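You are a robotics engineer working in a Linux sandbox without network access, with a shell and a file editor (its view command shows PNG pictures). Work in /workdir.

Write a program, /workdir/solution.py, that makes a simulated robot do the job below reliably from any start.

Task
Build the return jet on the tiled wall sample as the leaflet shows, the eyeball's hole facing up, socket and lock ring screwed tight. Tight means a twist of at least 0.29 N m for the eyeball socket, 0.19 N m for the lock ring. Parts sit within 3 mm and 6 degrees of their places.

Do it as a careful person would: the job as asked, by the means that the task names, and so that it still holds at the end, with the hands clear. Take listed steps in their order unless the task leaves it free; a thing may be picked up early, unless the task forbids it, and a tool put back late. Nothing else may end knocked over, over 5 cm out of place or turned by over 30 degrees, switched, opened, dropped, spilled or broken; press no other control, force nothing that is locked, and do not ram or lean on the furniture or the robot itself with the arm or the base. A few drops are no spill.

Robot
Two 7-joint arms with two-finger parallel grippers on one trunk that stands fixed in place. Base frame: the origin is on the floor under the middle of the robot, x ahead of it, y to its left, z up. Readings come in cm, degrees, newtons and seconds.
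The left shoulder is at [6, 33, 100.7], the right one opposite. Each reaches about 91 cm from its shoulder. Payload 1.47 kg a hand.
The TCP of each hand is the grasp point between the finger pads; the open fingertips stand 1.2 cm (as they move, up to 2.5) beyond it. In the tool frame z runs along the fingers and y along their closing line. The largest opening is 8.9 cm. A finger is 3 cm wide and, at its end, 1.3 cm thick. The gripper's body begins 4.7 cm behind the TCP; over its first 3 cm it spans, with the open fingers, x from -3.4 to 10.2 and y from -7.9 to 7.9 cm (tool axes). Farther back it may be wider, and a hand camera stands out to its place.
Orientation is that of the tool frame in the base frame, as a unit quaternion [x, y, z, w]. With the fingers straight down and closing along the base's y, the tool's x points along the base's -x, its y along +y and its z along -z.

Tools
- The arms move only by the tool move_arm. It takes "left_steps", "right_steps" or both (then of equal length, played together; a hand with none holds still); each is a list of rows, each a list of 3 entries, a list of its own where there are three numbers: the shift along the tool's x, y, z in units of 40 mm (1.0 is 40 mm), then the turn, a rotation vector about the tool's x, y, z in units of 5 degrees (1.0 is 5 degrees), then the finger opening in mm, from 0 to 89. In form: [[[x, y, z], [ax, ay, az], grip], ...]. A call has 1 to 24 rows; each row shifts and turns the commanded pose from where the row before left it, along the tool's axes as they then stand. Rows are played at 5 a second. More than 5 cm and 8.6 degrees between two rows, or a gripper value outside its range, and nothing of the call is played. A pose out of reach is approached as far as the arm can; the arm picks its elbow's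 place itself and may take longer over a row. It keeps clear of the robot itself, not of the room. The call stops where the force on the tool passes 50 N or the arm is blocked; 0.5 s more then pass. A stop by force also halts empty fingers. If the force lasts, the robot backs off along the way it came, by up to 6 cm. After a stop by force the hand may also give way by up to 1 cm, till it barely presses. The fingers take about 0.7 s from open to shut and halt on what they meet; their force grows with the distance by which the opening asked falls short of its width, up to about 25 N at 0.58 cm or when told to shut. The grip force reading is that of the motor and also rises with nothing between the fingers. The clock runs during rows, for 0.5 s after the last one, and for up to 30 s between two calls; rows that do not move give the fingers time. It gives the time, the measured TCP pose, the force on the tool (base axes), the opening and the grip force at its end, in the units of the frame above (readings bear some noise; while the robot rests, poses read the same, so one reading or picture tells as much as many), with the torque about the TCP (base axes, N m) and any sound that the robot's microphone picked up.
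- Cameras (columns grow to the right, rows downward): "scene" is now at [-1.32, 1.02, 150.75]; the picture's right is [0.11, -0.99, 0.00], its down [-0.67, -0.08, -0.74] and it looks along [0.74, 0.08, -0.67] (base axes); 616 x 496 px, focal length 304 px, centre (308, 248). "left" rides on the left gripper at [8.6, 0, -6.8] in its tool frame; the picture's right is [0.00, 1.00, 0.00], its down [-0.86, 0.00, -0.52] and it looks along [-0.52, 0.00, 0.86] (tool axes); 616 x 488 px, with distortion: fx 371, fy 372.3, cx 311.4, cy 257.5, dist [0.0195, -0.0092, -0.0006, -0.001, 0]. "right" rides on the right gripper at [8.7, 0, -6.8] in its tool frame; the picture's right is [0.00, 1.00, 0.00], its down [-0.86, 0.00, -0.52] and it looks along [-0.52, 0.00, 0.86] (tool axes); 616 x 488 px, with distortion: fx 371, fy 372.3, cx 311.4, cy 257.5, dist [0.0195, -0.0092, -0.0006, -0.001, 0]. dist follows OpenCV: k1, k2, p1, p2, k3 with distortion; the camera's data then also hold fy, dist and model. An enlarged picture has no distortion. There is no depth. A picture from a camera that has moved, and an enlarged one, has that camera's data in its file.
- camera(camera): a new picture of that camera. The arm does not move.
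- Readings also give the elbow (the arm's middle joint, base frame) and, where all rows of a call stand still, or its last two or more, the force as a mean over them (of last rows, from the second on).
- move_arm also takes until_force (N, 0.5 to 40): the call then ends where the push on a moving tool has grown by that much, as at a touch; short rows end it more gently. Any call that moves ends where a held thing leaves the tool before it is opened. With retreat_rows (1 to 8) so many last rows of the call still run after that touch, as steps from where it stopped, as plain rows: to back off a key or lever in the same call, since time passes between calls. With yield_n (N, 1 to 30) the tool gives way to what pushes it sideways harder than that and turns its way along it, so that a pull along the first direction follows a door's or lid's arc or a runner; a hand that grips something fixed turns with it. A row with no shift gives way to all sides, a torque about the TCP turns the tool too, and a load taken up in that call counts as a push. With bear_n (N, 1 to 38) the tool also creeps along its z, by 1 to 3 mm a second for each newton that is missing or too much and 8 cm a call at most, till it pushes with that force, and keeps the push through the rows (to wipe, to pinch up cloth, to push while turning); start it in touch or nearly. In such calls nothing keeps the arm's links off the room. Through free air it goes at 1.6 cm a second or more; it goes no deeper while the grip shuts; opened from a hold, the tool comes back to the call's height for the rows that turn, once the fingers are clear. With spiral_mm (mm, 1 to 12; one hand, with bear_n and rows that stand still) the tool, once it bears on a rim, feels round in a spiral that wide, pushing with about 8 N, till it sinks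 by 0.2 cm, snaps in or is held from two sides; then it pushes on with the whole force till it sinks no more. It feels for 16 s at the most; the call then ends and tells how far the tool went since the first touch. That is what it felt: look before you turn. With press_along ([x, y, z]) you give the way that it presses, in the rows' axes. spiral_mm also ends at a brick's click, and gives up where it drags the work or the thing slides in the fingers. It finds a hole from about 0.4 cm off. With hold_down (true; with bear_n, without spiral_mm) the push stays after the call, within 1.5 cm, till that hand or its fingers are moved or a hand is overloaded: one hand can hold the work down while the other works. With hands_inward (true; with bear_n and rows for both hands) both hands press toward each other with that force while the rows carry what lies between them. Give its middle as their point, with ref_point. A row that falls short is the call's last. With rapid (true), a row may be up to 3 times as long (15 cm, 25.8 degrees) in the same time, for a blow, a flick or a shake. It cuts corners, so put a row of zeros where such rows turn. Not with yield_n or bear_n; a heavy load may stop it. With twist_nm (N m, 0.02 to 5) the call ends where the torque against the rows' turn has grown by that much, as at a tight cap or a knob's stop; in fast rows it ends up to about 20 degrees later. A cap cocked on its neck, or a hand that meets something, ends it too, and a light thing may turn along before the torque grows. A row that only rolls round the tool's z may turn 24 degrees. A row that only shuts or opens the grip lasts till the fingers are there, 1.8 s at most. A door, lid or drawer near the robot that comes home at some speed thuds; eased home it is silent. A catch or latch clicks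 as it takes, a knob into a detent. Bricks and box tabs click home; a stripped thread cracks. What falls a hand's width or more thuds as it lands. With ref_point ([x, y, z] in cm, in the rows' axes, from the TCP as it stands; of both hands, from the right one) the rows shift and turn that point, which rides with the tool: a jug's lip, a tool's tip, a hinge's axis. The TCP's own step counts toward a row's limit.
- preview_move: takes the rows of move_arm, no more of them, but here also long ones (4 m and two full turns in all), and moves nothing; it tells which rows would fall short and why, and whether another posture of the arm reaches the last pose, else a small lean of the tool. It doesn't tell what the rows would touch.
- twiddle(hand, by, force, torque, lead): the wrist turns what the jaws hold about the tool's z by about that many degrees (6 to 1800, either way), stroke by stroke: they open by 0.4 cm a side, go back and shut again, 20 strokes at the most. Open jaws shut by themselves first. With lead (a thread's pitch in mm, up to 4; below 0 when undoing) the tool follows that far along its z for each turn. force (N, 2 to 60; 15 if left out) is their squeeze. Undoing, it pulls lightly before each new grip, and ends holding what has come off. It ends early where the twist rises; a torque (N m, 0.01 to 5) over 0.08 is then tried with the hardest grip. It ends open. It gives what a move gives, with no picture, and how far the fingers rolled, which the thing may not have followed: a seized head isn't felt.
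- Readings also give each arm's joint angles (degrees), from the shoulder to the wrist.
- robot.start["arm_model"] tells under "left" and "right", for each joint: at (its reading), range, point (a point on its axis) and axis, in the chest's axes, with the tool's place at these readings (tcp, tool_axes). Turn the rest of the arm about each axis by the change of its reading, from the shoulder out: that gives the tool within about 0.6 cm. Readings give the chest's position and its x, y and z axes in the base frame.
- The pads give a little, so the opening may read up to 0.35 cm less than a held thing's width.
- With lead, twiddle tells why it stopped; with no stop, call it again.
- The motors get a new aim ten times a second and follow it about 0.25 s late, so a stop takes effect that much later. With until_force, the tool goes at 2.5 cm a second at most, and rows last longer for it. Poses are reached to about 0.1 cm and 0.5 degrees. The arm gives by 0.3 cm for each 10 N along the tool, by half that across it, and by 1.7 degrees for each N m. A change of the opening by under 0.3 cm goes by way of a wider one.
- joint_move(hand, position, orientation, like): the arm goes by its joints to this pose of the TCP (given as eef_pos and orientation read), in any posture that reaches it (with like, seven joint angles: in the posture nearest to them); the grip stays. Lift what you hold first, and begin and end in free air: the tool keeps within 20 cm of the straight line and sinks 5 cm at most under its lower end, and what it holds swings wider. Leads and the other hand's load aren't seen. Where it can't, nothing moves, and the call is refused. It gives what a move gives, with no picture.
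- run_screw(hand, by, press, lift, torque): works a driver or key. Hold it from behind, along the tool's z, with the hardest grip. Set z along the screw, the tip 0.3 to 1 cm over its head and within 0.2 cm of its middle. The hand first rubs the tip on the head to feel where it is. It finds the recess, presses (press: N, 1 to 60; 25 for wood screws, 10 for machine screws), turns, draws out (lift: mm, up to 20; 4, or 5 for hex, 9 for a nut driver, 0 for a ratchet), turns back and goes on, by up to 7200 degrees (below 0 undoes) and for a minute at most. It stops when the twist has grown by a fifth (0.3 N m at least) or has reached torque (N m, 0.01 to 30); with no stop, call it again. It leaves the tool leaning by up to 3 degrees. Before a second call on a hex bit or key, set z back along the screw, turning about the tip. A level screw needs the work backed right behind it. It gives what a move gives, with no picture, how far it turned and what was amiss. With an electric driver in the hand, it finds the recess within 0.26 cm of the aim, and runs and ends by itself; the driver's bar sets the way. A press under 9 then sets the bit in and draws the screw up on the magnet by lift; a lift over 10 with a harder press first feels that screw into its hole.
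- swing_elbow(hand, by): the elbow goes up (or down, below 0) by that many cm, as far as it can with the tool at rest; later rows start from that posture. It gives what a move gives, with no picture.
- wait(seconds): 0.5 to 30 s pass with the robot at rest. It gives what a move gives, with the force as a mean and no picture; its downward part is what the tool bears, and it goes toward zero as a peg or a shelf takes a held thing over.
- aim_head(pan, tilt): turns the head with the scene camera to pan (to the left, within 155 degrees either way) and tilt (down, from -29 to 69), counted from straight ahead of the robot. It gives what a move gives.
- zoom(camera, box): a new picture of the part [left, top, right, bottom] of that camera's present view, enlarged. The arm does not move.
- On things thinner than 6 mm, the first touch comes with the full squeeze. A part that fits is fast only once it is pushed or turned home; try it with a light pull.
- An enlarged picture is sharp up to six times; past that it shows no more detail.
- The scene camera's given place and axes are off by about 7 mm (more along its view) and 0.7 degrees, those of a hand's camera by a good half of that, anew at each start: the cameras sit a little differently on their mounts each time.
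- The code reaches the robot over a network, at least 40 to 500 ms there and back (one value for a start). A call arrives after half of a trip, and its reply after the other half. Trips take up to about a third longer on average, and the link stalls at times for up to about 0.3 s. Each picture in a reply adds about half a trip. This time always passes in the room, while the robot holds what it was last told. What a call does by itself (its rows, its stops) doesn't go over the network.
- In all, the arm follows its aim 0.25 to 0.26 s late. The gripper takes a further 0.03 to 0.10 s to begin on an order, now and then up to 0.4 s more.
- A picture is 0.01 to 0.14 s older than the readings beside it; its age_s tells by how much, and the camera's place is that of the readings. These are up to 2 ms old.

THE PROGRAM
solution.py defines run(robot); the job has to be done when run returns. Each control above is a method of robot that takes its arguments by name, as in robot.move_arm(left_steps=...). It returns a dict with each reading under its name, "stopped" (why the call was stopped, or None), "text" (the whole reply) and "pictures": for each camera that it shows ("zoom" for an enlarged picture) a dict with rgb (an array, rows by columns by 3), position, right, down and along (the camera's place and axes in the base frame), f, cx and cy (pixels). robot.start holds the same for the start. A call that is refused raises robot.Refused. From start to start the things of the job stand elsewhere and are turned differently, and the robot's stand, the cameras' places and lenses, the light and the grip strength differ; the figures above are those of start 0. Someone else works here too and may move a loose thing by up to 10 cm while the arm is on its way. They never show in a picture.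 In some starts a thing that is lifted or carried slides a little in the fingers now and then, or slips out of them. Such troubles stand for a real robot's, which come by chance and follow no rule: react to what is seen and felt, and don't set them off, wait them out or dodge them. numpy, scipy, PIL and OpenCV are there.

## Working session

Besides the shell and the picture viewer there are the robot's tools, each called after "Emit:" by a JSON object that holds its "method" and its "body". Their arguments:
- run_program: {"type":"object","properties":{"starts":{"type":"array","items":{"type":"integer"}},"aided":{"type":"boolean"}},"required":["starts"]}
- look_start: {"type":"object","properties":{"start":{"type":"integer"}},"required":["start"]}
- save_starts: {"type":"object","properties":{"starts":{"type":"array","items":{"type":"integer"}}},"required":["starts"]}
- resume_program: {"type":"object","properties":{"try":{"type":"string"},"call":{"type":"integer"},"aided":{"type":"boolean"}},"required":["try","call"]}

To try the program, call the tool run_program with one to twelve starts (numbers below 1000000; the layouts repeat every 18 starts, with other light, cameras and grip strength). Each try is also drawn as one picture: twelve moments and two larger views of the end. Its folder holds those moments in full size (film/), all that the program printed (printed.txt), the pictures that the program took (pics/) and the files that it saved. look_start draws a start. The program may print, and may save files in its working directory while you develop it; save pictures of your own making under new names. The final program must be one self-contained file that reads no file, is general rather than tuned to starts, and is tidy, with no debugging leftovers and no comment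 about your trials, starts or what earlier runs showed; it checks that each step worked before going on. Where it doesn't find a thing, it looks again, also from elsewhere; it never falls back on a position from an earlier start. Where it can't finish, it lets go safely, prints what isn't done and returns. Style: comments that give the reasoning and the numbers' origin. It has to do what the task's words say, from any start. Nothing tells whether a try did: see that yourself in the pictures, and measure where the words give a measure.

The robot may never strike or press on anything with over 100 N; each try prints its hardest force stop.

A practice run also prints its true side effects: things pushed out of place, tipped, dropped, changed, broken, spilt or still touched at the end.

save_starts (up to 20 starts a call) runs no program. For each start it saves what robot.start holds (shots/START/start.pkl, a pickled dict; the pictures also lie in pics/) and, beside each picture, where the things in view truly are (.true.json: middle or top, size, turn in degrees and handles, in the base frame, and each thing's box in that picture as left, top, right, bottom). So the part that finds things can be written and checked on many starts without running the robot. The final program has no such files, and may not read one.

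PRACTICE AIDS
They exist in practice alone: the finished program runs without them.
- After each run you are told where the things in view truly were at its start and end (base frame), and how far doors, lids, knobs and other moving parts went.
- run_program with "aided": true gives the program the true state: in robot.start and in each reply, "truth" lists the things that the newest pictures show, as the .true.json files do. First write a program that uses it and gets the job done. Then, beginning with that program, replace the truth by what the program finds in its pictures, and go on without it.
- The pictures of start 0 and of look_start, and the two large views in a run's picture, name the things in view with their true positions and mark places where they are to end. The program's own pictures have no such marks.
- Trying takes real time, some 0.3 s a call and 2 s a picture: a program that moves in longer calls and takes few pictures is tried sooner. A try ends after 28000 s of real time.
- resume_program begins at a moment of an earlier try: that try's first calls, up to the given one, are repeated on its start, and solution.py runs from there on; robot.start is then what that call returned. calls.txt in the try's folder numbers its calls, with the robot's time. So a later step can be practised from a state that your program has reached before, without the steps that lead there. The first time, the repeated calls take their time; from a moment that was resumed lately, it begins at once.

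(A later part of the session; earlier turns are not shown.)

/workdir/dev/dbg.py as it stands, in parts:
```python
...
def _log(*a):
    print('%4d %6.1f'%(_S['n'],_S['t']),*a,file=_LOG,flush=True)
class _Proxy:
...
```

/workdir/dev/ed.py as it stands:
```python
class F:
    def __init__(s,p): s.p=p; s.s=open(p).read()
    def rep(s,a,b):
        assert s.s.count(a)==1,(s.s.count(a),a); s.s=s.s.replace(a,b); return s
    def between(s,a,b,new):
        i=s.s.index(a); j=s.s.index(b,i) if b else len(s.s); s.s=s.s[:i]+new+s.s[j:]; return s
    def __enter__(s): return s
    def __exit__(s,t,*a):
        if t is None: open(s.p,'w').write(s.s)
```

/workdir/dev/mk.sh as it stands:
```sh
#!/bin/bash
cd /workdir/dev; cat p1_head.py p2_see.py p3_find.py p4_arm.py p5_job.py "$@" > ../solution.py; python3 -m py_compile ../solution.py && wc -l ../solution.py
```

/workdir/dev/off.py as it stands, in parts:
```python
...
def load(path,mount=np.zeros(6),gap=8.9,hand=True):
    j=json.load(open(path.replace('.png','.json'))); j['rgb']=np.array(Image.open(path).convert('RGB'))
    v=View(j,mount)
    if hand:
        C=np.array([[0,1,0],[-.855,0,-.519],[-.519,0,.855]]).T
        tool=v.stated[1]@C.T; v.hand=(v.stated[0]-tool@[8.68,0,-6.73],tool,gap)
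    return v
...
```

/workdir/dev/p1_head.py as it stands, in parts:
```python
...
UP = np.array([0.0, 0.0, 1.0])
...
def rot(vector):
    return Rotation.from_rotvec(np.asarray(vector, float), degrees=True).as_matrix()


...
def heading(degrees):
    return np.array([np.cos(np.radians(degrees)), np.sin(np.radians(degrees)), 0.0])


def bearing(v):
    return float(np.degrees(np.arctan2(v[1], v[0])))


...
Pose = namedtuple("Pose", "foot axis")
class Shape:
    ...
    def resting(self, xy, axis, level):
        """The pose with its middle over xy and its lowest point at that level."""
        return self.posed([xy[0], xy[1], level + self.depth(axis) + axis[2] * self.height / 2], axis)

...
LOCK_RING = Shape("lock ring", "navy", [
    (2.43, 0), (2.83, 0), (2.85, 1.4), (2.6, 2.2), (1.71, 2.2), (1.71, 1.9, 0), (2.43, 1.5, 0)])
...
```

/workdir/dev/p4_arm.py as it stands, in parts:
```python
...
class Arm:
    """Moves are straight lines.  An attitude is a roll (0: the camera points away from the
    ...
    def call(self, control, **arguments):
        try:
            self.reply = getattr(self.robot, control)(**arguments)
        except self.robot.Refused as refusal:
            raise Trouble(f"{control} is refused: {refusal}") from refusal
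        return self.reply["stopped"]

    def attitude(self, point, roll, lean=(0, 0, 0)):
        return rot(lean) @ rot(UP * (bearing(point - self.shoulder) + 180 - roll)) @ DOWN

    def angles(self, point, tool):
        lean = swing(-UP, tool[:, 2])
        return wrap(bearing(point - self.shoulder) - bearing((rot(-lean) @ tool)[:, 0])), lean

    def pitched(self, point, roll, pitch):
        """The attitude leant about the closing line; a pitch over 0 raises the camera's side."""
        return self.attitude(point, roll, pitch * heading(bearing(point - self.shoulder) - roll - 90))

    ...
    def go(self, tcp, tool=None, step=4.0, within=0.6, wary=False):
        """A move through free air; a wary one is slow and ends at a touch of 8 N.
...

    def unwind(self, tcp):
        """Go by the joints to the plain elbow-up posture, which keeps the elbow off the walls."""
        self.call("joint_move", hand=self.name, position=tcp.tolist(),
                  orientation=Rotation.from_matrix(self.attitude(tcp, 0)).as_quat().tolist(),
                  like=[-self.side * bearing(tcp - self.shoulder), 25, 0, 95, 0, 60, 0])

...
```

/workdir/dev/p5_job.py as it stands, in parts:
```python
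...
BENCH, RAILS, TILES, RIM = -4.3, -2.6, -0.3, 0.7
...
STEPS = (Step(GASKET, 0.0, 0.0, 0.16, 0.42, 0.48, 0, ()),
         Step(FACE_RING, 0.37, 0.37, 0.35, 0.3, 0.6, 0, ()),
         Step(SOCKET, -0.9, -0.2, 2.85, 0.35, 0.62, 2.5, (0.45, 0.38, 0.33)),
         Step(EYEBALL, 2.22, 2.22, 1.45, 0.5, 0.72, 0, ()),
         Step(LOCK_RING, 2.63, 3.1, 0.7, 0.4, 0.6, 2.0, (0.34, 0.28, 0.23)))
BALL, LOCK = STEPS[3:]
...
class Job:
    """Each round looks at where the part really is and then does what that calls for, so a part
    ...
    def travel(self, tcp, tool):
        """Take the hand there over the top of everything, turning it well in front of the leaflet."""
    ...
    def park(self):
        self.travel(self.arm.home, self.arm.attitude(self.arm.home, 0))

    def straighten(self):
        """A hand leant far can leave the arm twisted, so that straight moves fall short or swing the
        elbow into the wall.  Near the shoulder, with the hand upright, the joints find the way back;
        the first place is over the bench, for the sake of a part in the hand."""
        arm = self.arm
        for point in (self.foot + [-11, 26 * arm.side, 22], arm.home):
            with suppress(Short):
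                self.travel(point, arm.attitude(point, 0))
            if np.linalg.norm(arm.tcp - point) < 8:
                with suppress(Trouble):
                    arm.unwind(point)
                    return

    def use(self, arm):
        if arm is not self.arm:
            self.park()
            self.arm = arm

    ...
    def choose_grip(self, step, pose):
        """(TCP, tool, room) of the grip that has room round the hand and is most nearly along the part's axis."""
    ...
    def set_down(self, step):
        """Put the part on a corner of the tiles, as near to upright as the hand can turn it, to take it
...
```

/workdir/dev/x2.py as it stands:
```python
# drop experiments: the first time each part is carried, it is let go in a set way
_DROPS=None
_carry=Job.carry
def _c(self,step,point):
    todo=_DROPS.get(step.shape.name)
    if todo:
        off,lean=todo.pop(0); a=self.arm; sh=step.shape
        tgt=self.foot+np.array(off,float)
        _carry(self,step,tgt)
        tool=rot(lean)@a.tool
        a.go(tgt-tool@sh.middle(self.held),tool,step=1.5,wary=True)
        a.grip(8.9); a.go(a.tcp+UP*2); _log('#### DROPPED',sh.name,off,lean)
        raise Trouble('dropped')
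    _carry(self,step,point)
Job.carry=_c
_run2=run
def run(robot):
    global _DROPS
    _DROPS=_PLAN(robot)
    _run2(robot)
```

```bash
cd /workdir/dev; cat > e12.py <<'EOF'
from ed import F
with F('p5_job.py') as f:
    f.between("    def straighten(self):","    def use(self, arm):",
'''    def straighten(self):
        """A hand leant far can leave the arm twisted, so that straight moves fall short or swing the
        elbow into the wall.  The joints can turn back with little swing where the upper arm stands
        upright and the hand is in line with the forearm: by the arm model, at this place and pitch."""
        arm = self.arm
        point = arm.shoulder + 54 * heading(-12 * arm.side) + UP * 2
        for pitch in (52, 40, 0):
            with suppress(Short):
                self.travel(point, arm.pitched(point, 0, pitch))
            if np.linalg.norm(arm.tcp - point) < 8:
                with suppress(Trouble):
                    arm.call("swing_elbow", hand=arm.name, by=15)
                with suppress(Trouble):
                    arm.unwind(point, min(pitch, 40))
                    return

''')
with F('p4_arm.py') as f:
    f.rep('''    def unwind(self, tcp):''','''    def unwind(self, tcp, pitch=0):''')
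    f.rep('''Rotation.from_matrix(self.attitude(tcp, 0))''','''Rotation.from_matrix(self.pitched(tcp, 0, pitch))''')
    f.rep('''like=[-self.side * bearing(tcp - self.shoulder), 25, 0, 95, 0, 60, 0])''','''like=[-self.side * bearing(tcp - self.shoulder), 10, 0, 110, 0, 65 - pitch, 0])''')
EOF
python3 e12.py; cat > x9.py <<'EOF'
_go=Arm.go
def _g(self,tcp,tool=None,**k):
    try: _go(self,tcp,tool,**k)
    finally:
        t=self.tool if tool is None else tool; ro,le=self.angles(tcp,t)
        if _V: _log('        go',self.name[0],np.round(tcp,1),'roll %.0f'%ro,'lean',np.round(le),'miss %.1f'%np.linalg.norm(self.tcp-tcp),np.round(self.reply[self.name+'_joint angles']),np.round(self.reply[self.name+'_elbow']))
Arm.go=_g
_V=False
def run(robot):
    global _V
    P=_Proxy(robot); j=Job(P); j.foot=np.array([65.5,0,78.3]); j.square=0
    Job.see_held=lambda *a:None
    for arm in j.arms:
        arm.go(np.array([*arm.tcp[:2], max(arm.tcp[2], arm.home[2] + 2)])); arm.unwind(arm.home)
    j.fitted={s.shape:s.seat for s in STEPS[:4]}
    for arm in j.arms:
      for xy in ((61.5,8.4),(60.7,8.6),(62.3,8.6),(58,7.5),(59,9),(68,8.5),(64,8.5)):
        _log('=====',arm.name,xy); _V=False
        try:
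            j.use(arm); arm.failed=[]; j.park()
            pose=LOCK_RING.resting((xy[0],xy[1]*arm.side),rot([0,178,0])@UP,j.foot[2]+TILES)
            tcp,tool,room=j.choose_grip(LOCK,pose)
            j.travel(tcp+UP*4,tool); arm.go(tcp+UP*.3,tool)
            j.held=Pose((pose.foot+UP*.3 - arm.tcp) @ arm.tool, pose.axis @ arm.tool)
            arm.go(arm.tcp+UP*3)
            j.set_down(LOCK)
        except Trouble as t: pass
        j.held=None; j.places={}; _V=True
        _log('-- twisted',arm.twisted)
        if arm.twisted:
            j.straighten(); _log('-- now',arm.twisted,np.round(arm.reply[arm.name+'_joint angles']))
EOF
./mk.sh dbg.py x9.py
```

```text
1548 ../solution.py
```

Emit:
{"method": "run_program", "body": {"starts": [36], "aided": true}}

```text
start 36: the program crashed; ended at 283 s after 118 calls; force stops 0; side effects: none; picture: runs/042_start36/film.png
truly, at the start (base frame, cm): rubber gasket middle [61.4, 23.7, 75.9], turned -72.0 degrees; face ring middle [82.7, 23.5, 74.5], turned -96.0 degrees; jet eyeball middle [66.1, -15.9, 75.4], turned -114.0 degrees; eyeball socket middle [62.7, -24.5, 76.2], turned -103.0 degrees; lock ring middle [74.3, -15.3, 75.1], turned -94.0 degrees; tiled wall sample middle [65.5, 0.0, 76.5], turned -90.0 degrees; gasket rest middle [61.4, 23.7, 74.8], turned -72.0 degrees
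truly, at the end (base frame, cm): rubber gasket middle [61.4, 23.7, 75.9], turned -72.0 degrees; face ring middle [82.7, 23.5, 74.5], turned -96.0 degrees; jet eyeball middle [66.1, -15.9, 75.4], turned -114.0 degrees; eyeball socket middle [62.7, -24.5, 76.2], turned -103.0 degrees; lock ring middle [74.3, -15.3, 75.1], turned -94.0 degrees; tiled wall sample middle [65.5, 0.0, 76.5], turned -90.0 degrees; gasket rest middle [61.4, 23.7, 74.8], turned -72.0 degrees; leaflet middle [101.1, -2.6, 87.3], turned -88.0 degrees
Traceback (most recent call last):
  File "solution.py", line 1548, in run
    j.straighten(); _log('-- now',arm.twisted,np.round(arm.reply[arm.name+'_joint angles']))
    ~~~~~~~~~~~~^^
  File "solution.py", line 1482, in g
    r=f(self,*a,**k); A=self.arm
  File "solution.py", line 778, in straighten
    self.travel(point, arm.pitched(point, 0, pitch))
    ~~~~~~~~~~~^^^^^^^^^^^^^^^^^^^^^^^^^^^^^^^^^^^^^
  File "solution.py", line 763, in travel
    arm.go(point, attitude, within=1.2)
    ~~~~~~^^^^^^^^^^^^^^^^^^^^^^^^^^^^^
  File "solution.py", line 1520, in _g
    try: _go(self,tcp,tool,**k)
         ~~~^^^^^^^^^^^^^^^^^^^
  File "solution.py", line 620, in go
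    raise Trouble("a move " + stopped.split(";")[0])
<run_path>.Trouble: a move stopped in row 3 (left hand): the held thing left the tool
```

```bash
cd /workdir/runs/042_start36; grep -v -E "    elbow|letgo|grip|set_down|stop move" log.txt | cut -c12-170 | sed 's/  */ /g' | head -90
```

```text
 ===== right (61.5, 8.4)
 -- twisted False
 ===== right (60.7, 8.6)
 !! TROUBLE a move stopped in row 3 (right hand): the held thing left the tool ([2.3, -15.3, -2.0, 117.9, -0.4, 77.5, 0.4], [-24.8, 39.5, 42.5, 112.1, 53.3, 35
 -- twisted False
 ===== right (62.3, 8.6)
 -- twisted False
 ===== right (58, 7.5)
 -- twisted False
 ===== right (59, 9)
 -- twisted False
 ===== right (68, 8.5)
 -- twisted True
 straighten right [ 87. 53. -48. 131. 31. -23. -146.]
 go r [58.2 -6.9 92.7] roll -150 lean [ -3. -55. 0.] miss 0.5 [ 106. 42. -71. 135. 30. -9. -153.] [ 5. -11. 121.]
 go r [ 58.8 -21.8 102.7] roll 0 lean [ 11. -51. 0.] miss 0.3 [ 127. 23. -111. 134. 84. 12. -66.] [ 4. -23. 128.]
 go r [ 58.8 -21.8 102.7] roll 0 lean [ 11. -51. 0.] miss 0.0 [ 128. 22. -112. 134. 87. 11. -69.] [ 4. -23. 129.]
 -- now False [ 14. -10. -2. 136. -1. 14. 1.]
 ===== right (64, 8.5)
 -- twisted False
 ===== left (61.5, 8.4)
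 -- twisted True
 straighten left [ 148. -47. -130. 114. 44. 29. 60.]
 !! TROUBLE a move stopped in row 3 (left hand): the held thing left the tool ([146.4, -44.5, -127.3, 114.0, 42.7, 30.1, 62.7], [31.7, -17.4, -27.2, 117.8, -8.
 go l [58.7 7.3 92.6] roll -119 lean [-55. -4. 0.] miss 9.7 [ 146. -44. -127. 114. 43. 30. 63.] [ 28. 42. 119.]
```

```bash
cd /workdir/dev; python3 - <<'EOF'
from ed import F
with F('x9.py') as f:
    f.rep("    Job.see_held=lambda *a:None\n","    Job.see_held=lambda *a:None; Arm.feel=lambda *a,**k:None\n")
    f.rep("    for arm in j.arms:\n      for xy in (","    for arm in j.arms[::-1]:\n      for xy in (")
    f.rep("            j.straighten(); _log","            with suppress(Trouble): j.straighten()\n            _log")
    f.rep("            j.set_down(LOCK)\n","            if xy[0]>60: arm.go(arm.tcp,rot(UP*3*arm.side)@arm.tool)\n            j.set_down(LOCK)\n")
EOF
./mk.sh dbg.py x9.py
```

```text
1550 ../solution.py
```

Emit:
{"method": "run_program", "body": {"starts": [36], "aided": true}}

```text
start 36: the program ran to its end; ended at 524 s after 228 calls; force stops 0; side effects: none; picture: runs/043_start36/film.png
truly, at the start (base frame, cm): rubber gasket middle [61.4, 23.7, 75.9], turned -72.0 degrees; face ring middle [82.7, 23.5, 74.5], turned -96.0 degrees; jet eyeball middle [66.1, -15.9, 75.4], turned -114.0 degrees; eyeball socket middle [62.7, -24.5, 76.2], turned -103.0 degrees; lock ring middle [74.3, -15.3, 75.1], turned -94.0 degrees; tiled wall sample middle [65.5, 0.0, 76.5], turned -90.0 degrees; gasket rest middle [61.4, 23.7, 74.8], turned -72.0 degrees
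truly, at the end (base frame, cm): rubber gasket middle [61.4, 23.7, 75.9], turned -72.0 degrees; face ring middle [82.7, 23.5, 74.5], turned -96.0 degrees; jet eyeball middle [66.1, -15.9, 75.4], turned -114.0 degrees; eyeball socket middle [62.7, -24.5, 76.2], turned -103.0 degrees; tiled wall sample middle [65.5, 0.0, 76.5], turned -90.0 degrees; gasket rest middle [61.4, 23.7, 74.8], turned -72.0 degrees; leaflet middle [101.1, -2.6, 87.3], turned -88.0 degrees
```

```bash
cd /workdir/runs/043_start36; grep -v -E "    elbow|letgo|grip|set_down|stop move" log.txt | cut -c12-170 | sed 's/  */ /g' | head -90
```

```text
 ===== left (61.5, 8.4)
 -- twisted False
 ===== left (60.7, 8.6)
 -- twisted False
 ===== left (62.3, 8.6)
 -- twisted False
 ===== left (58, 7.5)
 -- twisted False
 ===== left (59, 9)
 -- twisted False
 ===== left (68, 8.5)
 !! TROUBLE the left hand does not get to [58.6 6.8 95.3] ([106.8, 117.8, -107.8, 129.2, 118.6, 69.5, -175.5], [1.1, -15.5, -1.0, 118.2, -0.3, 77.2, -0.1])
 -- twisted True
 straighten left [ 107. 118. -108. 129. 119. 70. -176.]
 go l [ 58.8 21.8 102.7] roll 0 lean [-11. -51. 0.] miss 0.1 [ 105. 69. -110. 136. 105. 55. -61.] [ 4. 6. 113.]
 go l [ 58.8 21.8 102.7] roll 0 lean [-11. -51. 0.] miss 0.1 [ 105. 69. -110. 136. 106. 55. -62.] [ 4. 6. 113.]
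 -- now False [ 14. -10. -2. 136. -1. 14. 1.]
 ===== left (64, 8.5)
 -- twisted False
 ===== right (61.5, 8.4)
 -- twisted False
 ===== right (60.7, 8.6)
 -- twisted False
 ===== right (62.3, 8.6)
 -- twisted False
 ===== right (58, 7.5)
 -- twisted False
 ===== right (59, 9)
 -- twisted False
 ===== right (68, 8.5)
 !! TROUBLE the right hand does not get to [58.7 -6.7 95.4] ([31.7, -17.7, -27.1, 118.1, -8.3, 77.8, 7.7], [106.6, 117.5, -108.2, 128.9, 118.5, 69.9, -175.6])
 -- twisted True
 straighten right [ 107. 118. -108. 129. 118. 70. -176.]
 go r [ 58.8 -21.8 102.7] roll 0 lean [ 11. -51. 0.] miss 0.1 [ 105. 69. -110. 136. 106. 56. -61.] [ 4. -6. 113.]
 go r [ 58.8 -21.8 102.7] roll 0 lean [ 11. -51. 0.] miss 0.1 [ 105. 69. -110. 136. 106. 56. -62.] [ 4. -6. 113.]
 -- now False [ 12. -10. -0. 136. 0. 14. -0.]
 ===== right (64, 8.5)
 -- twisted False
```

```bash
cd /workdir/dev; python3 - <<'EOF'
from ed import F
with F('x9.py') as f:
    f.rep("((61.5,8.4),(60.7,8.6),(62.3,8.6),(58,7.5),(59,9),(68,8.5),(64,8.5))","((61.5,8.4),(60.7,8.6),(62.3,8.6),(59,9),(64,8.5))")
    f.rep("            j.travel(tcp+UP*4,tool); arm.go","""            top=np.array([*tcp[:2],97]); j.travel(top+UP*3,tool)
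            with suppress(Trouble): arm.call('joint_move',hand=arm.name,position=(top+UP*3).tolist(),orientation=Rotation.from_matrix(tool).as_quat().tolist(),like=[152,-32,-117,138,20,-52,-39])
            _log('forced',np.round(arm.reply[arm.name+'_joint angles']))
            j.travel(tcp+UP*4,tool); arm.go""")
    f.rep("        except Trouble as t: pass\n","""        except Trouble as t:
            if xy[0]>61:
                with suppress(Trouble): j.park()
""")
EOF
./mk.sh dbg.py x9.py
```

```text
1555 ../solution.py
```

Emit:
{"method": "run_program", "body": {"starts": [36], "aided": true}}

```text
start 36: the program ran to its end; ended at 459 s after 215 calls; force stops 0; side effects: none; picture: runs/044_start36/film.png
truly, at the start (base frame, cm): rubber gasket middle [61.4, 23.7, 75.9], turned -72.0 degrees; face ring middle [82.7, 23.5, 74.5], turned -96.0 degrees; jet eyeball middle [66.1, -15.9, 75.4], turned -114.0 degrees; eyeball socket middle [62.7, -24.5, 76.2], turned -103.0 degrees; lock ring middle [74.3, -15.3, 75.1], turned -94.0 degrees; tiled wall sample middle [65.5, 0.0, 76.5], turned -90.0 degrees; gasket rest middle [61.4, 23.7, 74.8], turned -72.0 degrees
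truly, at the end (base frame, cm): rubber gasket middle [61.4, 23.7, 75.9], turned -72.0 degrees; face ring middle [82.7, 23.5, 74.5], turned -96.0 degrees; jet eyeball middle [66.1, -15.9, 75.4], turned -114.0 degrees; eyeball socket middle [62.7, -24.5, 76.2], turned -103.0 degrees; lock ring middle [74.3, -15.3, 75.1], turned -94.0 degrees; tiled wall sample middle [65.5, 0.0, 76.5], turned -90.0 degrees; gasket rest middle [61.4, 23.7, 74.8], turned -72.0 degrees
```

```bash
cd /workdir/runs/044_start36; grep -v -E "    elbow|letgo|grip|set_down|stop move" log.txt | cut -c12-170 | sed 's/  */ /g;s/(\[.*//' | head -100
```

```text
 ===== left (61.5, 8.4)
 forced [ 147. -27. -111. 139. 24. -48. -38.]
 -- twisted True
 straighten left [ 149. -42. -131. 113. 46. 33. 61.]
 go l [58.8 7. 92.7] roll -120 lean [-55. -3. 0.] miss 0.3 [ 146. -29. -128. 113. 48. 42. 70.] [ 22. 39. 125.]
 go l [ 58.8 21.8 102.7] roll 0 lean [-11. -51. 0.] miss 0.2 [ 141. 15. -122. 136. 77. 3. -63.] [ 5. 26. 130.]
 go l [ 58.8 21.8 102.7] roll 0 lean [-11. -51. 0.] miss 0.2 [ 142. 14. -123. 135. 79. 2. -66.] [ 5. 27. 130.]
 -- now False [ 14. -10. -2. 136. -1. 14. 1.]
 ===== left (60.7, 8.6)
 forced [ 145. -26. -110. 141. 22. -48. -37.]
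 -- twisted True
 straighten left [ 149. -42. -130. 114. 46. 32. 61.]
 go l [58.7 6.9 92.7] roll -120 lean [-55. -4. 0.] miss 0.3 [ 145. -29. -127. 114. 48. 42. 70.] [ 22. 39. 125.]
 go l [ 58.8 21.8 102.7] roll 0 lean [-11. -51. 0.] miss 0.4 [ 141. 13. -122. 135. 77. 2. -64.] [ 5. 27. 130.]
 go l [ 58.8 21.8 102.7] roll 0 lean [-11. -51. 0.] miss 0.1 [ 141. 15. -122. 136. 77. 3. -63.] [ 5. 26. 130.]
 -- now False [ 17. -10. -5. 136. -3. 14. 2.]
 ===== left (62.3, 8.6)
 forced [ 148. -27. -113. 138. 24. -47. -39.]
 -- twisted True
 straighten left [ 149. -42. -131. 114. 47. 33. 61.]
 go l [58.6 7. 92.7] roll -120 lean [-55. -3. 0.] miss 0.2 [ 146. -29. -128. 113. 48. 43. 69.] [ 23. 39. 125.]
 go l [ 58.8 21.8 102.7] roll 0 lean [-11. -51. 0.] miss 0.2 [ 144. 14. -124. 136. 77. 2. -64.] [ 5. 27. 130.]
 go l [ 58.8 21.8 102.7] roll 0 lean [-11. -51. 0.] miss 0.0 [ 144. 14. -124. 136. 76. 1. -63.] [ 5. 27. 130.]
 -- now False [ 14. -10. -2. 136. -1. 14. 1.]
 ===== left (59, 9)
 forced [ 142. -23. -107. 145. 21. -48. -34.]
 -- twisted True
 straighten left [ 148. -42. -129. 114. 45. 32. 62.]
 go l [58.9 6.9 92.6] roll -120 lean [-55. -4. 0.] miss 0.4 [ 144. -31. -125. 113. 45. 40. 71.] [ 23. 40. 124.]
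 go l [ 58.8 21.8 102.7] roll 0 lean [-11. -51. 0.] miss 0.1 [ 138. 16. -119. 135. 81. 4. -67.] [ 5. 26. 129.]
 go l [ 58.8 21.8 102.7] roll 0 lean [-11. -51. 0.] miss 0.1 [ 136. 17. -118. 135. 78. 5. -63.] [ 5. 25. 129.]
 -- now False [ 14. -10. -2. 136. -1. 14. 1.]
 ===== left (64, 8.5)
 forced [ 138. -34. -110. 136. 7. -38. -39.]
 -- twisted True
 straighten left [ 146. -44. -128. 114. 43. 32. 64.]
 go l [58.6 7.4 92.7] roll -119 lean [-55. -3. 0.] miss 0.2 [ 142. -31. -123. 114. 44. 41. 72.] [ 22. 41. 124.]
 go l [ 58.8 21.8 102.7] roll 0 lean [-11. -51. 0.] miss 0.1 [ 134. 18. -116. 135. 82. 6. -66.] [ 5. 25. 130.]
 go l [ 58.8 21.8 102.7] roll 0 lean [-11. -51. 0.] miss 0.1 [ 135. 18. -117. 135. 82. 6. -67.] [ 5. 25. 129.]
 -- now False [ 15. -10. -3. 136. -2. 14. 1.]
 ===== right (61.5, 8.4)
 forced [ 147. -27. -112. 139. 23. -47. -38.]
 -- twisted True
 straighten right [ 150. -42. -131. 113. 46. 33. 61.]
 go r [58.9 -6.8 92.7] roll 120 lean [55. -3. 0.] miss 0.3 [ 146. -29. -128. 113. 48. 42. 69.] [ 22. -39. 125.]
 go r [ 58.8 -21.8 102.7] roll 0 lean [ 11. -51. 0.] miss 0.2 [ 142. 14. -123. 136. 75. 2. -62.] [ 5. -27. 130.]
 go r [ 58.8 -21.8 102.7] roll 0 lean [ 11. -51. 0.] miss 0.1 [ 143. 14. -124. 136. 76. 2. -63.] [ 5. -27. 130.]
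 -- now False [ 14. -10. -2. 136. -1. 14. 0.]
 ===== right (60.7, 8.6)
 forced [ 145. -26. -110. 141. 23. -47. -37.]
 -- twisted True
 straighten right [ 148. -41. -130. 114. 47. 33. 61.]
 go r [58.6 -7.4 92.7] roll 120 lean [55. -3. 0.] miss 0.3 [ 144. -30. -126. 113. 47. 42. 70.] [ 22. -39. 125.]
 go r [ 58.8 -21.8 102.7] roll 0 lean [ 11. -51. 0.] miss 0.2 [ 141. 15. -122. 136. 79. 3. -66.] [ 5. -26. 130.]
 go r [ 58.8 -21.8 102.7] roll 0 lean [ 11. -51. 0.] miss 0.1 [ 140. 15. -122. 135. 78. 3. -64.] [ 5. -26. 130.]
 -- now False [ 15. -10. -3. 136. -2. 14. 2.]
 ===== right (62.3, 8.6)
 forced [ 148. -28. -113. 138. 24. -47. -39.]
 -- twisted True
 straighten right [ 150. -42. -131. 113. 47. 33. 61.]
 go r [58.9 -7.1 92.6] roll 120 lean [55. -4. 0.] miss 0.3 [ 146. -29. -128. 113. 48. 42. 70.] [ 23. -39. 125.]
 go r [ 58.8 -21.8 102.7] roll 0 lean [ 11. -51. 0.] miss 0.4 [ 143. 15. -124. 136. 78. 3. -65.] [ 5. -27. 130.]
 go r [ 58.8 -21.8 102.7] roll 0 lean [ 11. -51. 0.] miss 0.2 [ 142. 14. -123. 136. 76. 3. -62.] [ 5. -27. 130.]
 -- now False [ 13. -10. -1. 136. 0. 15. -0.]
 ===== right (59, 9)
 forced [ 142. -24. -108. 145. 21. -49. -34.]
 -- twisted True
 straighten right [ 148. -42. -129. 114. 45. 32. 62.]
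 go r [58.9 -7.3 92.6] roll 119 lean [55. -3. 0.] miss 0.3 [ 144. -30. -125. 113. 45. 42. 71.] [ 22. -40. 125.]
 go r [ 58.8 -21.8 102.7] roll 0 lean [ 11. -51. 0.] miss 0.3 [ 138. 16. -119. 135. 80. 4. -66.] [ 5. -26. 130.]
 go r [ 58.8 -21.8 102.7] roll 0 lean [ 11. -51. 0.] miss 0.1 [ 138. 16. -119. 135. 80. 4. -66.] [ 5. -26. 130.]
 -- now False [ 12. -10. -0. 136. -0. 14. 0.]
 ===== right (64, 8.5)
 forced [ 139. -33. -110. 136. 6. -38. -38.]
 -- twisted True
 straighten right [ 147. -43. -128. 114. 43. 32. 63.]
 go r [58.9 -7.4 92.7] roll 119 lean [55. -3. 0.] miss 0.1 [ 142. -31. -124. 114. 44. 41. 72.] [ 23. -40. 125.]
 go r [ 58.8 -21.8 102.7] roll 0 lean [ 11. -51. 0.] miss 0.3 [ 133. 18. -115. 134. 84. 6. -69.] [ 5. -25. 129.]
 go r [ 58.8 -21.8 102.7] roll 0 lean [ 11. -51. 0.] miss 0.1 [ 132. 19. -114. 135. 82. 7. -66.] [ 4. -24. 129.]
 -- now False [ 14. -10. -2. 136. -0. 14. 0.]
```

```bash
cd /workdir/dev; cat > x11.py <<'EOF'
def _PLAN(robot): return {'lock ring':[((-1,2.8,7.2),(0,0,0))]}
EOF
./mk.sh dbg.py x2.py x11.py
```

```text
1538 ../solution.py
```

Emit:
{"method": "run_program", "body": {"starts": [67,36,53,500002], "aided": true}}

```text
start 67: the program ran to its end; ended at 715 s after 333 calls; force stops 0; side effects: none; picture: runs/045_start67/film.png
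truly, at the start (base frame, cm): rubber gasket middle [63.4, 20.0, 75.9], turned -94.0 degrees; face ring middle [75.8, 26.5, 74.5], turned -102.0 degrees; jet eyeball middle [70.1, -25.7, 75.4], turned -100.0 degrees; eyeball socket middle [54.0, -18.4, 76.2], turned -108.0 degrees; lock ring middle [80.2, -20.6, 75.1], turned -88.0 degrees; gasket rest middle [63.4, 20.0, 74.8], turned -94.0 degrees; tiled wall sample middle [65.5, 0.0, 76.5], turned -90.0 degrees
truly, at the end (base frame, cm): rubber gasket middle [65.5, 0.1, 78.5], turned -110.0 degrees; face ring middle [65.4, -0.1, 79.2], turned -126.0 degrees; jet eyeball middle [65.4, 0.0, 81.9], turned -72.0 degrees; eyeball socket middle [65.4, 0.0, 79.6], turned -140.0 degrees; lock ring middle [65.4, 0.0, 82.0], turned -172.0 degrees; gasket rest middle [63.4, 20.0, 74.8], turned -94.0 degrees
The rubber gasket is in place.
The face ring is in place.
Looking again: the eyeball socket is not seen in the hand.
Looking again: a move stopped in row 1 (right hand): the held thing left the tool.
The eyeball socket is in place and holds 0.38 N m.
The jet eyeball is in place.
Looking again: dropped.
The lock ring is in place and holds 0.34 N m.
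The eyeball's hole faces up, 0.6 degrees off.

start 36: the program ran to its end; ended at 706 s after 305 calls; force stops 0; side effects: none; picture: runs/045_start36/film.png
truly, at the start (base frame, cm): rubber gasket middle [61.4, 23.7, 75.9], turned -72.0 degrees; face ring middle [82.7, 23.5, 74.5], turned -96.0 degrees; jet eyeball middle [66.1, -15.9, 75.4], turned -114.0 degrees; eyeball socket middle [62.7, -24.5, 76.2], turned -103.0 degrees; lock ring middle [74.3, -15.3, 75.1], turned -94.0 degrees; tiled wall sample middle [65.5, 0.0, 76.5], turned -90.0 degrees; gasket rest middle [61.4, 23.7, 74.8], turned -72.0 degrees
truly, at the end (base frame, cm): rubber gasket middle [65.3, 0.1, 78.5], turned -89.0 degrees; face ring middle [65.4, 0.1, 79.2], turned -117.0 degrees; jet eyeball middle [65.5, 0.1, 81.9], turned -106.0 degrees; eyeball socket middle [65.5, 0.0, 79.6], turned 50.0 degrees; lock ring middle [65.5, 0.0, 82.0], turned -50.0 degrees; gasket rest middle [61.4, 23.7, 74.8], turned -72.0 degrees
The rubber gasket is in place.
The face ring is in place.
The eyeball socket is in place and holds 0.45 N m.
The jet eyeball is in place.
Looking again: dropped.
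The jet eyeball is in place.
Looking again: the left hand does not get to [58.5  6.9 95.3].
Looking again: the left hand does not get to [58.7 -6.9 92.6].
The lock ring is in place and holds 0.34 N m.
The eyeball's hole faces up, 1.9 degrees off.

start 53: the program ran to its end; ended at 717 s after 486 calls; force stops 0; side effects: jet lock on the floor; picture: runs/045_start53/film.png
truly, at the start (base frame, cm): rubber gasket middle [61.4, 23.4, 75.9], turned -95.0 degrees; face ring middle [74.7, 21.4, 74.5], turned -110.0 degrees; jet eyeball middle [67.3, -17.4, 75.4], turned -107.0 degrees; eyeball socket middle [53.7, -21.9, 76.2], turned -96.0 degrees; lock ring middle [71.4, -28.2, 75.1], turned -106.0 degrees; tiled wall sample middle [65.5, 0.0, 76.5], turned -90.0 degrees; gasket rest middle [61.4, 23.4, 74.8], turned -95.0 degrees
truly, at the end (base frame, cm): rubber gasket middle [65.5, 0.1, 78.5], turned -107.0 degrees; face ring middle [65.4, 0.0, 79.2], turned -129.0 degrees; jet eyeball middle [65.5, 0.0, 82.0], turned -91.0 degrees; eyeball socket middle [65.5, 0.0, 79.6], turned 56.0 degrees; lock ring middle [93.7, -39.0, 2.9], turned 161.0 degrees; gasket rest middle [61.4, 23.4, 74.8], turned -95.0 degrees
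The rubber gasket is in place.
The face ring is in place.
The eyeball socket is in place and holds 0.45 N m.
The jet eyeball is in place.
Looking again: dropped.
The jet eyeball is in place.
Looking again: the left hand does not get to [58.5  6.6 95.4].
Looking again: the left hand does not get to [65.5 -0.  96.3].
Looking again: the left hand does not get to [65.5 -0.  96.3].
Looking again: the left hand does not get to [65.5 -0.  96.3].
Looking again: the left hand does not get to [65.5 -0.  96.3].
Looking again: the left hand does not get to [65.5 -0.  96.3].
Looking again: the left hand does not get to [65.5 -0.  96.3].
Looking again: the left hand does not get to [65.5 -0.  96.3].
Looking again: the left hand does not get to [65.5 -0.  96.3].
Looking again: the left hand does not get to [65.5 -0.  96.3].
Looking again: the left hand does not get to [65.5 -0.  96.3].
Looking again: the left hand does not get to [65.5 -0.  96.3].
Looking again: the left hand does not get to [65.5 -0.  96.3].
Looking again: the left hand does not get to [65.5 -0.  96.3].
Looking again: the left hand does not get to [65.5 -0.  96.3].
Giving up: the lock ring would not go in.
Not done: the lock ring.

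start 500002: the program ran to its end; ended at 645 s after 300 calls; force stops 0; side effects: none; picture: runs/045_start500002/film.png
truly, at the start (base frame, cm): rubber gasket middle [60.6, 21.2, 75.9], turned -100.0 degrees; face ring middle [75.6, 27.7, 74.5], turned -85.0 degrees; jet eyeball middle [68.6, -17.7, 75.4], turned -114.0 degrees; eyeball socket middle [57.9, -17.6, 76.2], turned -100.0 degrees; lock ring middle [73.6, -25.8, 75.1], turned -83.0 degrees; gasket rest middle [60.6, 21.2, 74.8], turned -100.0 degrees; tiled wall sample middle [65.5, 0.0, 76.5], turned -90.0 degrees
truly, at the end (base frame, cm): rubber gasket middle [65.6, 0.0, 78.5], turned -109.0 degrees; face ring middle [65.5, 0.0, 79.2], turned -109.0 degrees; jet eyeball middle [65.5, 0.0, 81.9], turned -103.0 degrees; eyeball socket middle [65.5, 0.0, 79.6], turned 47.0 degrees; lock ring middle [65.5, 0.0, 82.0], turned -162.0 degrees; gasket rest middle [60.6, 21.3, 74.8], turned -100.0 degrees
Looking again: a move stopped in row 1 (left hand): the force on the tool changed by as much as was asked.
Looking again: a move stopped in row 1 (left hand): the force on the tool changed by as much as was asked.
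The rubber gasket is in place.
The face ring is in place.
The eyeball socket is in place and holds 0.45 N m.
The jet eyeball is in place.
Looking again: dropped.
The jet eyeball is in place.
The lock ring is in place and holds 0.34 N m.
The eyeball's hole faces up, 0.3 degrees off.
```

```bash
cd /workdir/runs; for d in 045_*; do echo == $d; awk '/DROPPED lock/{f=1} f' $d/log.txt | grep -E "TROUBLE|straighten|find_fit|approach|set_down|grip" | cut -c12-170 | sed 's/  */ /g' | head -18; done
```

```text
== 045_start36
 !! TROUBLE dropped ([4.9, -15.6, -4.2, 118.3, -1.1, 77.2, 1.3], [21.8, 52.3, 19.7, 54.2, -16.0, 75.9, -73.1])
 find_fitting right [ 22. 52. 20. 54. -16. 76. -73.]
 approach jet eyeball right [ 24. 9. 11. 111. -3. 28. 2.]
 grip [65.53 0.06 83.86] roll 0 lean 0.0 room -0.13
 approach lock ring right [25. 48. 7. 59. -5. 73. 2.]
 grip [62.24 10.07 81.57] roll 32 lean 70.0 room 1.76
 grip [62.34 10.12 81.33] roll 34 lean 70.0 room 1.65
 set_down lock ring left 
 !! TROUBLE the left hand does not get to [58.5 6.9 95.3] ([107.6, 117.8, -107.6, 129.6, 117.7, 68.9, -175.5], [5.2, -15.9, -4.5, 118.4, -1.4, 77.1, 1.2])
 straighten left [ 108. 118. -108. 130. 118. 69. -176.]
 find_fitting left [ 14. -10. -2. 136. -2. 14. 1.]
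 set_down lock ring left 
 !! TROUBLE the left hand does not get to [58.7 -6.9 92.6] ([49.7, 51.8, 6.7, 57.9, -54.6, 91.2, -57.4], [5.2, -15.9, -4.5, 118.4, -1.4, 77.1, 1.2])
 find_fitting left [ 50. 52. 7. 58. -55. 91. -57.]
 set_down lock ring left 
 approach lock ring left [ 43. 44. 10. 93. -79. 59. -53.]
 grip [58.94 -6.7 80.43] roll 120 lean 0.0 room 2.49
 grip [59. -6.62 80.43] roll 120 lean 0.0 room 2.40
== 045_start500002
 !! TROUBLE dropped ([-6.1, -15.6, 5.4, 118.2, 1.4, 77.3, -1.2], [20.3, 52.1, 22.0, 55.2, -17.9, 75.2, -82.4])
 find_fitting right [ 20. 52. 22. 55. -18. 75. -82.]
 approach jet eyeball right [ 24. 8. 12. 111. -4. 28. 3.]
 grip [65.5 0.01 83.87] roll 0 lean 0.0 room -0.13
 approach lock ring right [25. 49. 8. 58. -6. 74. 2.]
 grip [61.52 9.07 81.46] roll 1 lean 70.0 room 1.25
 grip [61.51 9.16 81.34] roll 2 lean 70.0 room 1.34
 set_down lock ring left 
 approach lock ring left [ 97. 69. -75. 130. -38. -24. -72.]
 straighten left [ 97. 69. -75. 130. -38. -24. -72.]
 grip [58.77 6.71 80.43] roll 0 lean 0.0 room 1.74
 grip [58.96 6.84 80.43] roll 0 lean 0.0 room 1.74
 approach lock ring left [ 11. 57. 34. 59. -28. 72. -138.]
 grip [65.48 0.02 83.83] roll 70 lean 1.4 room 0.72
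 approach lock ring left [ 14. 54. 26. 63. -23. 69. -112.]
 grip [65.48 0. 83.36] roll 122 lean 0.0 room 0.74
== 045_start53
 !! TROUBLE dropped ([6.0, -15.7, -5.3, 118.3, -1.4, 77.1, 1.4], [22.2, 52.1, 18.9, 54.1, -15.5, 76.0, -62.9])
 find_fitting right [ 22. 52. 19. 54. -16. 76. -63.]
 approach jet eyeball right [ 23. 8. 12. 111. -4. 28. 3.]
 grip [65.5 0.02 83.9 ] roll 0 lean 0.0 room -0.13
 approach lock ring right [25. 49. 8. 58. -6. 73. 3.]
 grip [61.69 9.23 81.53] roll 1 lean 70.0 room 1.25
 grip [61.66 9.17 81.26] roll 2 lean 70.0 room 1.23
 set_down lock ring left 
 !! TROUBLE the left hand does not get to [58.5 6.6 95.4] ([175.6, -28.1, -124.7, 127.0, 62.4, -53.4, -175.7], [3.9, -15.5, -3.2, 118.1, -1.2, 77.3, 1.4])
 straighten left [ 176. -28. -125. 127. 62. -53. -176.]
 !! TROUBLE joint_move is refused: it found no way there; nothing moved ([95.0, -11.3, -66.7, 124.2, 109.1, -20.7, -108.6], [3.9, -15.5, -3.2, 118.1, -1.2, 77.
 !! TROUBLE joint_move is refused: it found no way there; nothing moved ([131.3, -18.9, -101.5, 103.2, 137.2, -38.6, -143.0], [3.9, -15.5, -3.2, 118.1, -1.2, 7
 !! TROUBLE the left hand does not get to [ 58.8 21.8 102.7] ([173.9, -54.0, -116.1, 42.3, 130.1, -95.2, -160.3], [3.9, -15.5, -3.2, 118.1, -1.2, 77.3, 1.4])
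 !! TROUBLE joint_move is refused: it found no way there; nothing moved ([174.1, -54.2, -116.1, 42.0, 129.9, -95.4, -160.4], [3.9, -15.5, -3.2, 118.1, -1.2, 77
 find_fitting left [ 174. -54. -116. 42. 130. -95. -160.]
 !! TROUBLE the left hand does not get to [65.5 -0. 96.3] ([176.2, -61.1, -98.7, 43.8, 112.7, -95.5, -156.0], [3.9, -15.5, -3.2, 118.1, -1.2, 77.3, 1.4])
 straighten left [ 176. -61. -99. 44. 113. -96. -156.]
 !! TROUBLE joint_move is refused: it found no way there; nothing moved ([96.3, -11.9, -67.6, 124.4, 108.1, -21.2, -107.5], [3.9, -15.5, -3.2, 118.1, -1.2, 77.
== 045_start67
 !! TROUBLE dropped ([-8.6, -15.3, 7.5, 117.7, 2.2, 77.6, -2.1], [46.9, 32.3, -14.6, 95.9, -19.4, 29.2, 29.8])
 find_fitting right [ 47. 32. -15. 96. -19. 29. 30.]
 approach lock ring right [ 32. 8. 3. 111. -1. 28. 1.]
 grip [60.63 8.8 81.38] roll 1 lean 70.0 room 1.66
 grip [60.51 8.91 81.25] roll 2 lean 70.0 room 1.60
 set_down lock ring left 
 approach lock ring left [ 96. 63. -69. 132. -22. -21. -91.]
 straighten left [ 96. 63. -69. 132. -22. -21. -91.]
 grip [58.79 6.77 80.47] roll -0 lean 0.0 room 1.74
 grip [58.95 6.87 80.47] roll 0 lean 0.0 room 1.74
 approach lock ring left [ 12. 57. 33. 59. -29. 73. -138.]
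 grip [65.45 0.09 83.87] roll 60 lean 1.8 room 0.72
 approach lock ring left [ 14. 54. 27. 63. -23. 68. -112.]
 grip [65.41 0.08 83.4 ] roll 20 lean 0.0 room 0.74
```

```bash
cd /workdir/dev; cat > t15.py <<'EOF'
import pickle,numpy as np
from scipy.spatial.transform import Rotation as R
np.set_printoptions(suppress=True,precision=1,linewidth=200)
S=pickle.load(open('/workdir/shots/0/start.pkl','rb')); M=S['arm_model']['left']
def fk(q):
    T=np.eye(4); pts=[]
    for k in range(7):
        r=R.from_rotvec(np.array(M['axis'][k])*np.radians(q[k]-M['at'][k])).as_matrix(); p=np.array(M['point'][k])
        pts.append(T[:3,:3]@p+T[:3,3]+S['chest position'])
        A=np.eye(4); A[:3,:3]=r; A[:3,3]=p-r@p; T=T@A
    return T[:3,:3]@np.array(M['tcp'])+T[:3,3]+S['chest position'],T[:3,:3]@np.array(M['tool_axes']).T,pts
if __name__=='__main__':
  g=[14,-10,-2,136,-1,14,1]
  for n,a,b in (('ref',[95,-11.3,-66.7,124.2,109.1,-20.7,-108.6],g),('ref',[131.3,-18.9,-101.5,103.2,137.2,-38.6,-143],g),('ok',[142,14,-123,135,79,2,-66],g),('ok',[105,69,-110,136,106,55,-62],g),('ok',[129,22,-137,118,15,80,-13],[1,-15,-1,118,0,77,0])):
    a,b=np.array(a,float),np.array(b,float)
    P=np.array([fk(a+s*(b-a))[0] for s in np.linspace(0,1,11)])
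    print(n,P[0],P[-1],'max off',np.linalg.norm(P-P[0],axis=1).max().round(1),'z',P[:,2])
EOF
python3 t15.py
```

```text
ref [ 58.8  21.8 102.7] [ 58.8  21.7 102.6] max off 8.7 z [102.7 105.2 107.3 109.  110.1 110.4 110.  108.9 107.2 105.  102.6]
ref [ 58.8  21.8 102.7] [ 58.8  21.7 102.6] max off 18.7 z [102.7 106.4 110.5 114.6 117.7 119.5 119.4 117.3 113.5 108.3 102.6]
ok [ 59.1  22.1 103.1] [ 58.8  21.7 102.6] max off 9.0 z [103.1 100.   97.3  95.3  94.3  94.2  95.   96.5  98.5 100.6 102.6]
ok [ 58.9  21.6 103.3] [ 58.8  21.7 102.6] max off 31.5 z [103.3  93.2  85.2  79.6  76.3  75.3  76.6  80.2  86.   93.7 102.6]
ok [ 45.6  32.6 105.2] [ 46.2  33.  105.5] max off 11.1 z [105.2 101.1  97.8  95.4  94.1  94.1  95.1  97.1  99.7 102.7 105.5]
```

```bash
cd /workdir/dev; cat > x12.py <<'EOF'
def fk(arm,q):
    M=arm.robot.start['arm_model'][arm.name]; p,T=np.array(M['tcp'],float),np.array(M['tool_axes'],float).T
    for k in range(6,-1,-1):
        r=rot(np.array(M['axis'][k])*(q[k]-M['at'][k])); p=M['point'][k]+r@(p-M['point'][k]); T=r@T
    return p+arm.robot.start['chest position'],T
def J(arm): return np.array(arm.reply[arm.name+'_joint angles'])
def jm(arm,q,tag):
    p,T=fk(arm,q)
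    try: arm.call('joint_move',hand=arm.name,position=p.tolist(),orientation=Rotation.from_matrix(T).as_quat().tolist(),like=[float(a) for a in q]); ok=True
    except Trouble: ok=False
    _log(tag,ok,np.round(q),'->',np.round(J(arm)),arm.tcp); return ok
def run(robot):
    P=_Proxy(robot); j=Job(P); j.foot=np.array([65.5,0,78.3]); j.square=0
    for arm in j.arms:
        arm.go(np.array([*arm.tcp[:2], max(arm.tcp[2], arm.home[2] + 2)])); arm.unwind(arm.home)
    arm=j.arm=j.arms[1]
    for variant in range(4):
        _log('=====',variant)
        try:
            top=np.array([60.5,9.1,100]); tool=arm.pitched(top,1,70); j.travel(top,tool)
            with suppress(Trouble): arm.call('joint_move',hand=arm.name,position=top.tolist(),orientation=Rotation.from_matrix(tool).as_quat().tolist(),like=[152,-32,-117,138,20,-52,-39])
            p=np.array([57.5,7,95.4]); arm.go(p,arm.pitched(p,1,70)); _log('forced',np.round(J(arm)))
            p=np.array([58.5,6.6,95.4]); arm.go(p,arm.pitched(p,150,-55),within=1.2)
        except Trouble: pass
        _log('state',np.round(J(arm)))
        point = arm.shoulder + 54 * heading(-12 * arm.side) + UP * 2
        with suppress(Trouble): j.travel(point, arm.pitched(point, 0, 52))
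        _log('at special',np.round(J(arm)),fk(arm,J(arm))[0]-arm.tcp)
        if variant==0:
            with suppress(Trouble): arm.unwind(point,40)
            _log('unwind',np.round(J(arm)))
        if variant==1:
            with suppress(Trouble): arm.unwind(point+UP*6,40)
            _log('unwind up',np.round(J(arm)))
        if variant==2:
            with suppress(Trouble): arm.unwind(arm.home,0)
            _log('unwind home',np.round(J(arm)))
        q=J(arm); g=np.array([14,-10,-2,136,-1,14,1.])
        for s in (0.25,0.5,0.75,1): jm(arm,q+s*(g-q),'step')
        with suppress(Trouble): j.park()
EOF
./mk.sh dbg.py x12.py
```

```text
1557 ../solution.py
```

Emit:
{"method": "run_program", "body": {"starts": [53], "aided": true}}

```text
start 53: the program ran to its end; ended at 125 s after 71 calls; force stops 0; side effects: none; picture: runs/046_start53/film.png
truly, at the start (base frame, cm): rubber gasket middle [61.4, 23.4, 75.9], turned -95.0 degrees; face ring middle [74.7, 21.4, 74.5], turned -110.0 degrees; jet eyeball middle [67.3, -17.4, 75.4], turned -107.0 degrees; eyeball socket middle [53.7, -21.9, 76.2], turned -96.0 degrees; lock ring middle [71.4, -28.2, 75.1], turned -106.0 degrees; tiled wall sample middle [65.5, 0.0, 76.5], turned -90.0 degrees; gasket rest middle [61.4, 23.4, 74.8], turned -95.0 degrees
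truly, at the end (base frame, cm): rubber gasket middle [61.4, 23.4, 75.9], turned -95.0 degrees; face ring middle [74.7, 21.4, 74.5], turned -110.0 degrees; jet eyeball middle [67.3, -17.4, 75.4], turned -107.0 degrees; eyeball socket middle [53.7, -21.9, 76.2], turned -96.0 degrees; lock ring middle [71.4, -28.2, 75.1], turned -106.0 degrees; gasket rest middle [61.4, 23.4, 74.8], turned -95.0 degrees
```

```bash
cd /workdir/runs/046_start53; grep -v -E "    elbow|letgo|grip|set_down|stop move" log.txt | cut -c12-170 | sed 's/  */ /g;s/(\[.*//' | head -100
```

```text
 ===== 0
 forced [ 152. -35. -115. 143. 17. -56. -39.]
 !! TROUBLE the left hand does not get to [58.5 6.6 95.4] 
 state [ 175. -27. -125. 127. 63. -51. -176.]
 at special [111. -26. -75. 126. 92. -35. -99.] [-0.03 -0. 0.04]
 unwind [ 14. -10. -2. 136. -1. 14. 1.]
 step True [ 14. -10. -2. 136. -1. 14. 1.] -> [ 14. -10. -2. 136. -1. 14. 1.] [ 58.77 21.79 102.74]
 step True [ 14. -10. -2. 136. -1. 14. 1.] -> [ 14. -10. -2. 136. -1. 14. 1.] [ 58.76 21.8 102.6 ]
 step True [ 14. -10. -2. 136. -1. 14. 1.] -> [ 14. -10. -2. 136. -1. 14. 1.] [ 58.77 21.8 102.62]
 step True [ 14. -10. -2. 136. -1. 14. 1.] -> [ 14. -10. -2. 136. -1. 14. 1.] [ 58.77 21.8 102.61]
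 ===== 1
 forced [ 151. -36. -115. 143. 16. -55. -39.]
 !! TROUBLE the left hand does not get to [58.5 6.6 95.4] 
 state [ 175. -27. -125. 127. 63. -51. -175.]
 at special [ 109. -25. -74. 126. 93. -34. -100.] [-0.04 0.09 -0. ]
 unwind up [ 12. -14. -0. 130. -0. 24. 0.]
 step True [ 13. -13. -1. 131. -1. 22. 0.] -> [ 12. -13. -0. 131. -0. 22. 0.] [ 58.9 21.76 107.15]
 step True [ 13. -12. -1. 133. -1. 19. 1.] -> [ 12. -12. -0. 133. -0. 19. 0.] [ 58.9 21.77 105.64]
 step True [ 14. -11. -2. 134. -1. 17. 1.] -> [ 12. -11. -0. 134. -0. 16. 0.] [ 58.89 21.75 104.11]
 step True [ 14. -10. -2. 136. -1. 14. 1.] -> [ 13. -10. -1. 136. 1. 14. -1.] [ 58.76 21.75 102.57]
 ===== 2
 forced [ 152. -35. -115. 143. 16. -55. -38.]
 !! TROUBLE the left hand does not get to [58.5 6.6 95.4] 
 state [ 175. -27. -124. 128. 62. -51. -175.]
 at special [ 110. -27. -74. 126. 92. -35. -100.] [-0.05 0.04 0.02]
 unwind home [ 2. -16. -2. 118. -0. 77. 0.]
 step True [ 5. -14. -2. 123. -1. 61. 1.] -> [ 3. -14. -0. 123. 0. 62. -0.] [ 50.59 30.68 103.91]
 step True [ 8. -13. -2. 127. -1. 46. 1.] -> [ 5. -13. 1. 127. 0. 46. 0.] [ 54.38 27.91 102.82]
 step True [ 11. -11. -2. 132. -1. 30. 1.] -> [ 11. -11. -2. 132. -1. 30. 1.] [ 57.13 24.89 102.36]
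 step True [ 14. -10. -2. 136. -1. 14. 1.] -> [ 12. -10. 0. 136. -1. 14. 1.] [ 58.86 21.78 102.6 ]
 ===== 3
 forced [ 151. -36. -115. 143. 17. -55. -39.]
 !! TROUBLE the left hand does not get to [58.5 6.6 95.4] 
 state [ 175. -28. -124. 127. 63. -52. -175.]
 at special [110. -27. -74. 126. 92. -35. -99.] [-0.02 0.01 0.05]
 step True [ 86. -23. -56. 129. 69. -23. -74.] -> [ 81. -20. -52. 130. 65. -20. -68.] [ 61.96 22.1 113.64]
 step True [ 62. -18. -38. 131. 45. -11. -49.] -> [ 63. -19. -39. 131. 49. -11. -53.] [ 61.65 19.71 117.48]
 step True [ 38. -14. -20. 134. 22. 2. -24.] -> [ 38. -14. -19. 134. 22. 2. -24.] [ 60.69 18.36 112.6 ]
 step True [ 14. -10. -2. 136. -1. 14. 1.] -> [ 15. -10. -3. 136. -1. 14. 1.] [ 58.75 21.71 102.52]
```

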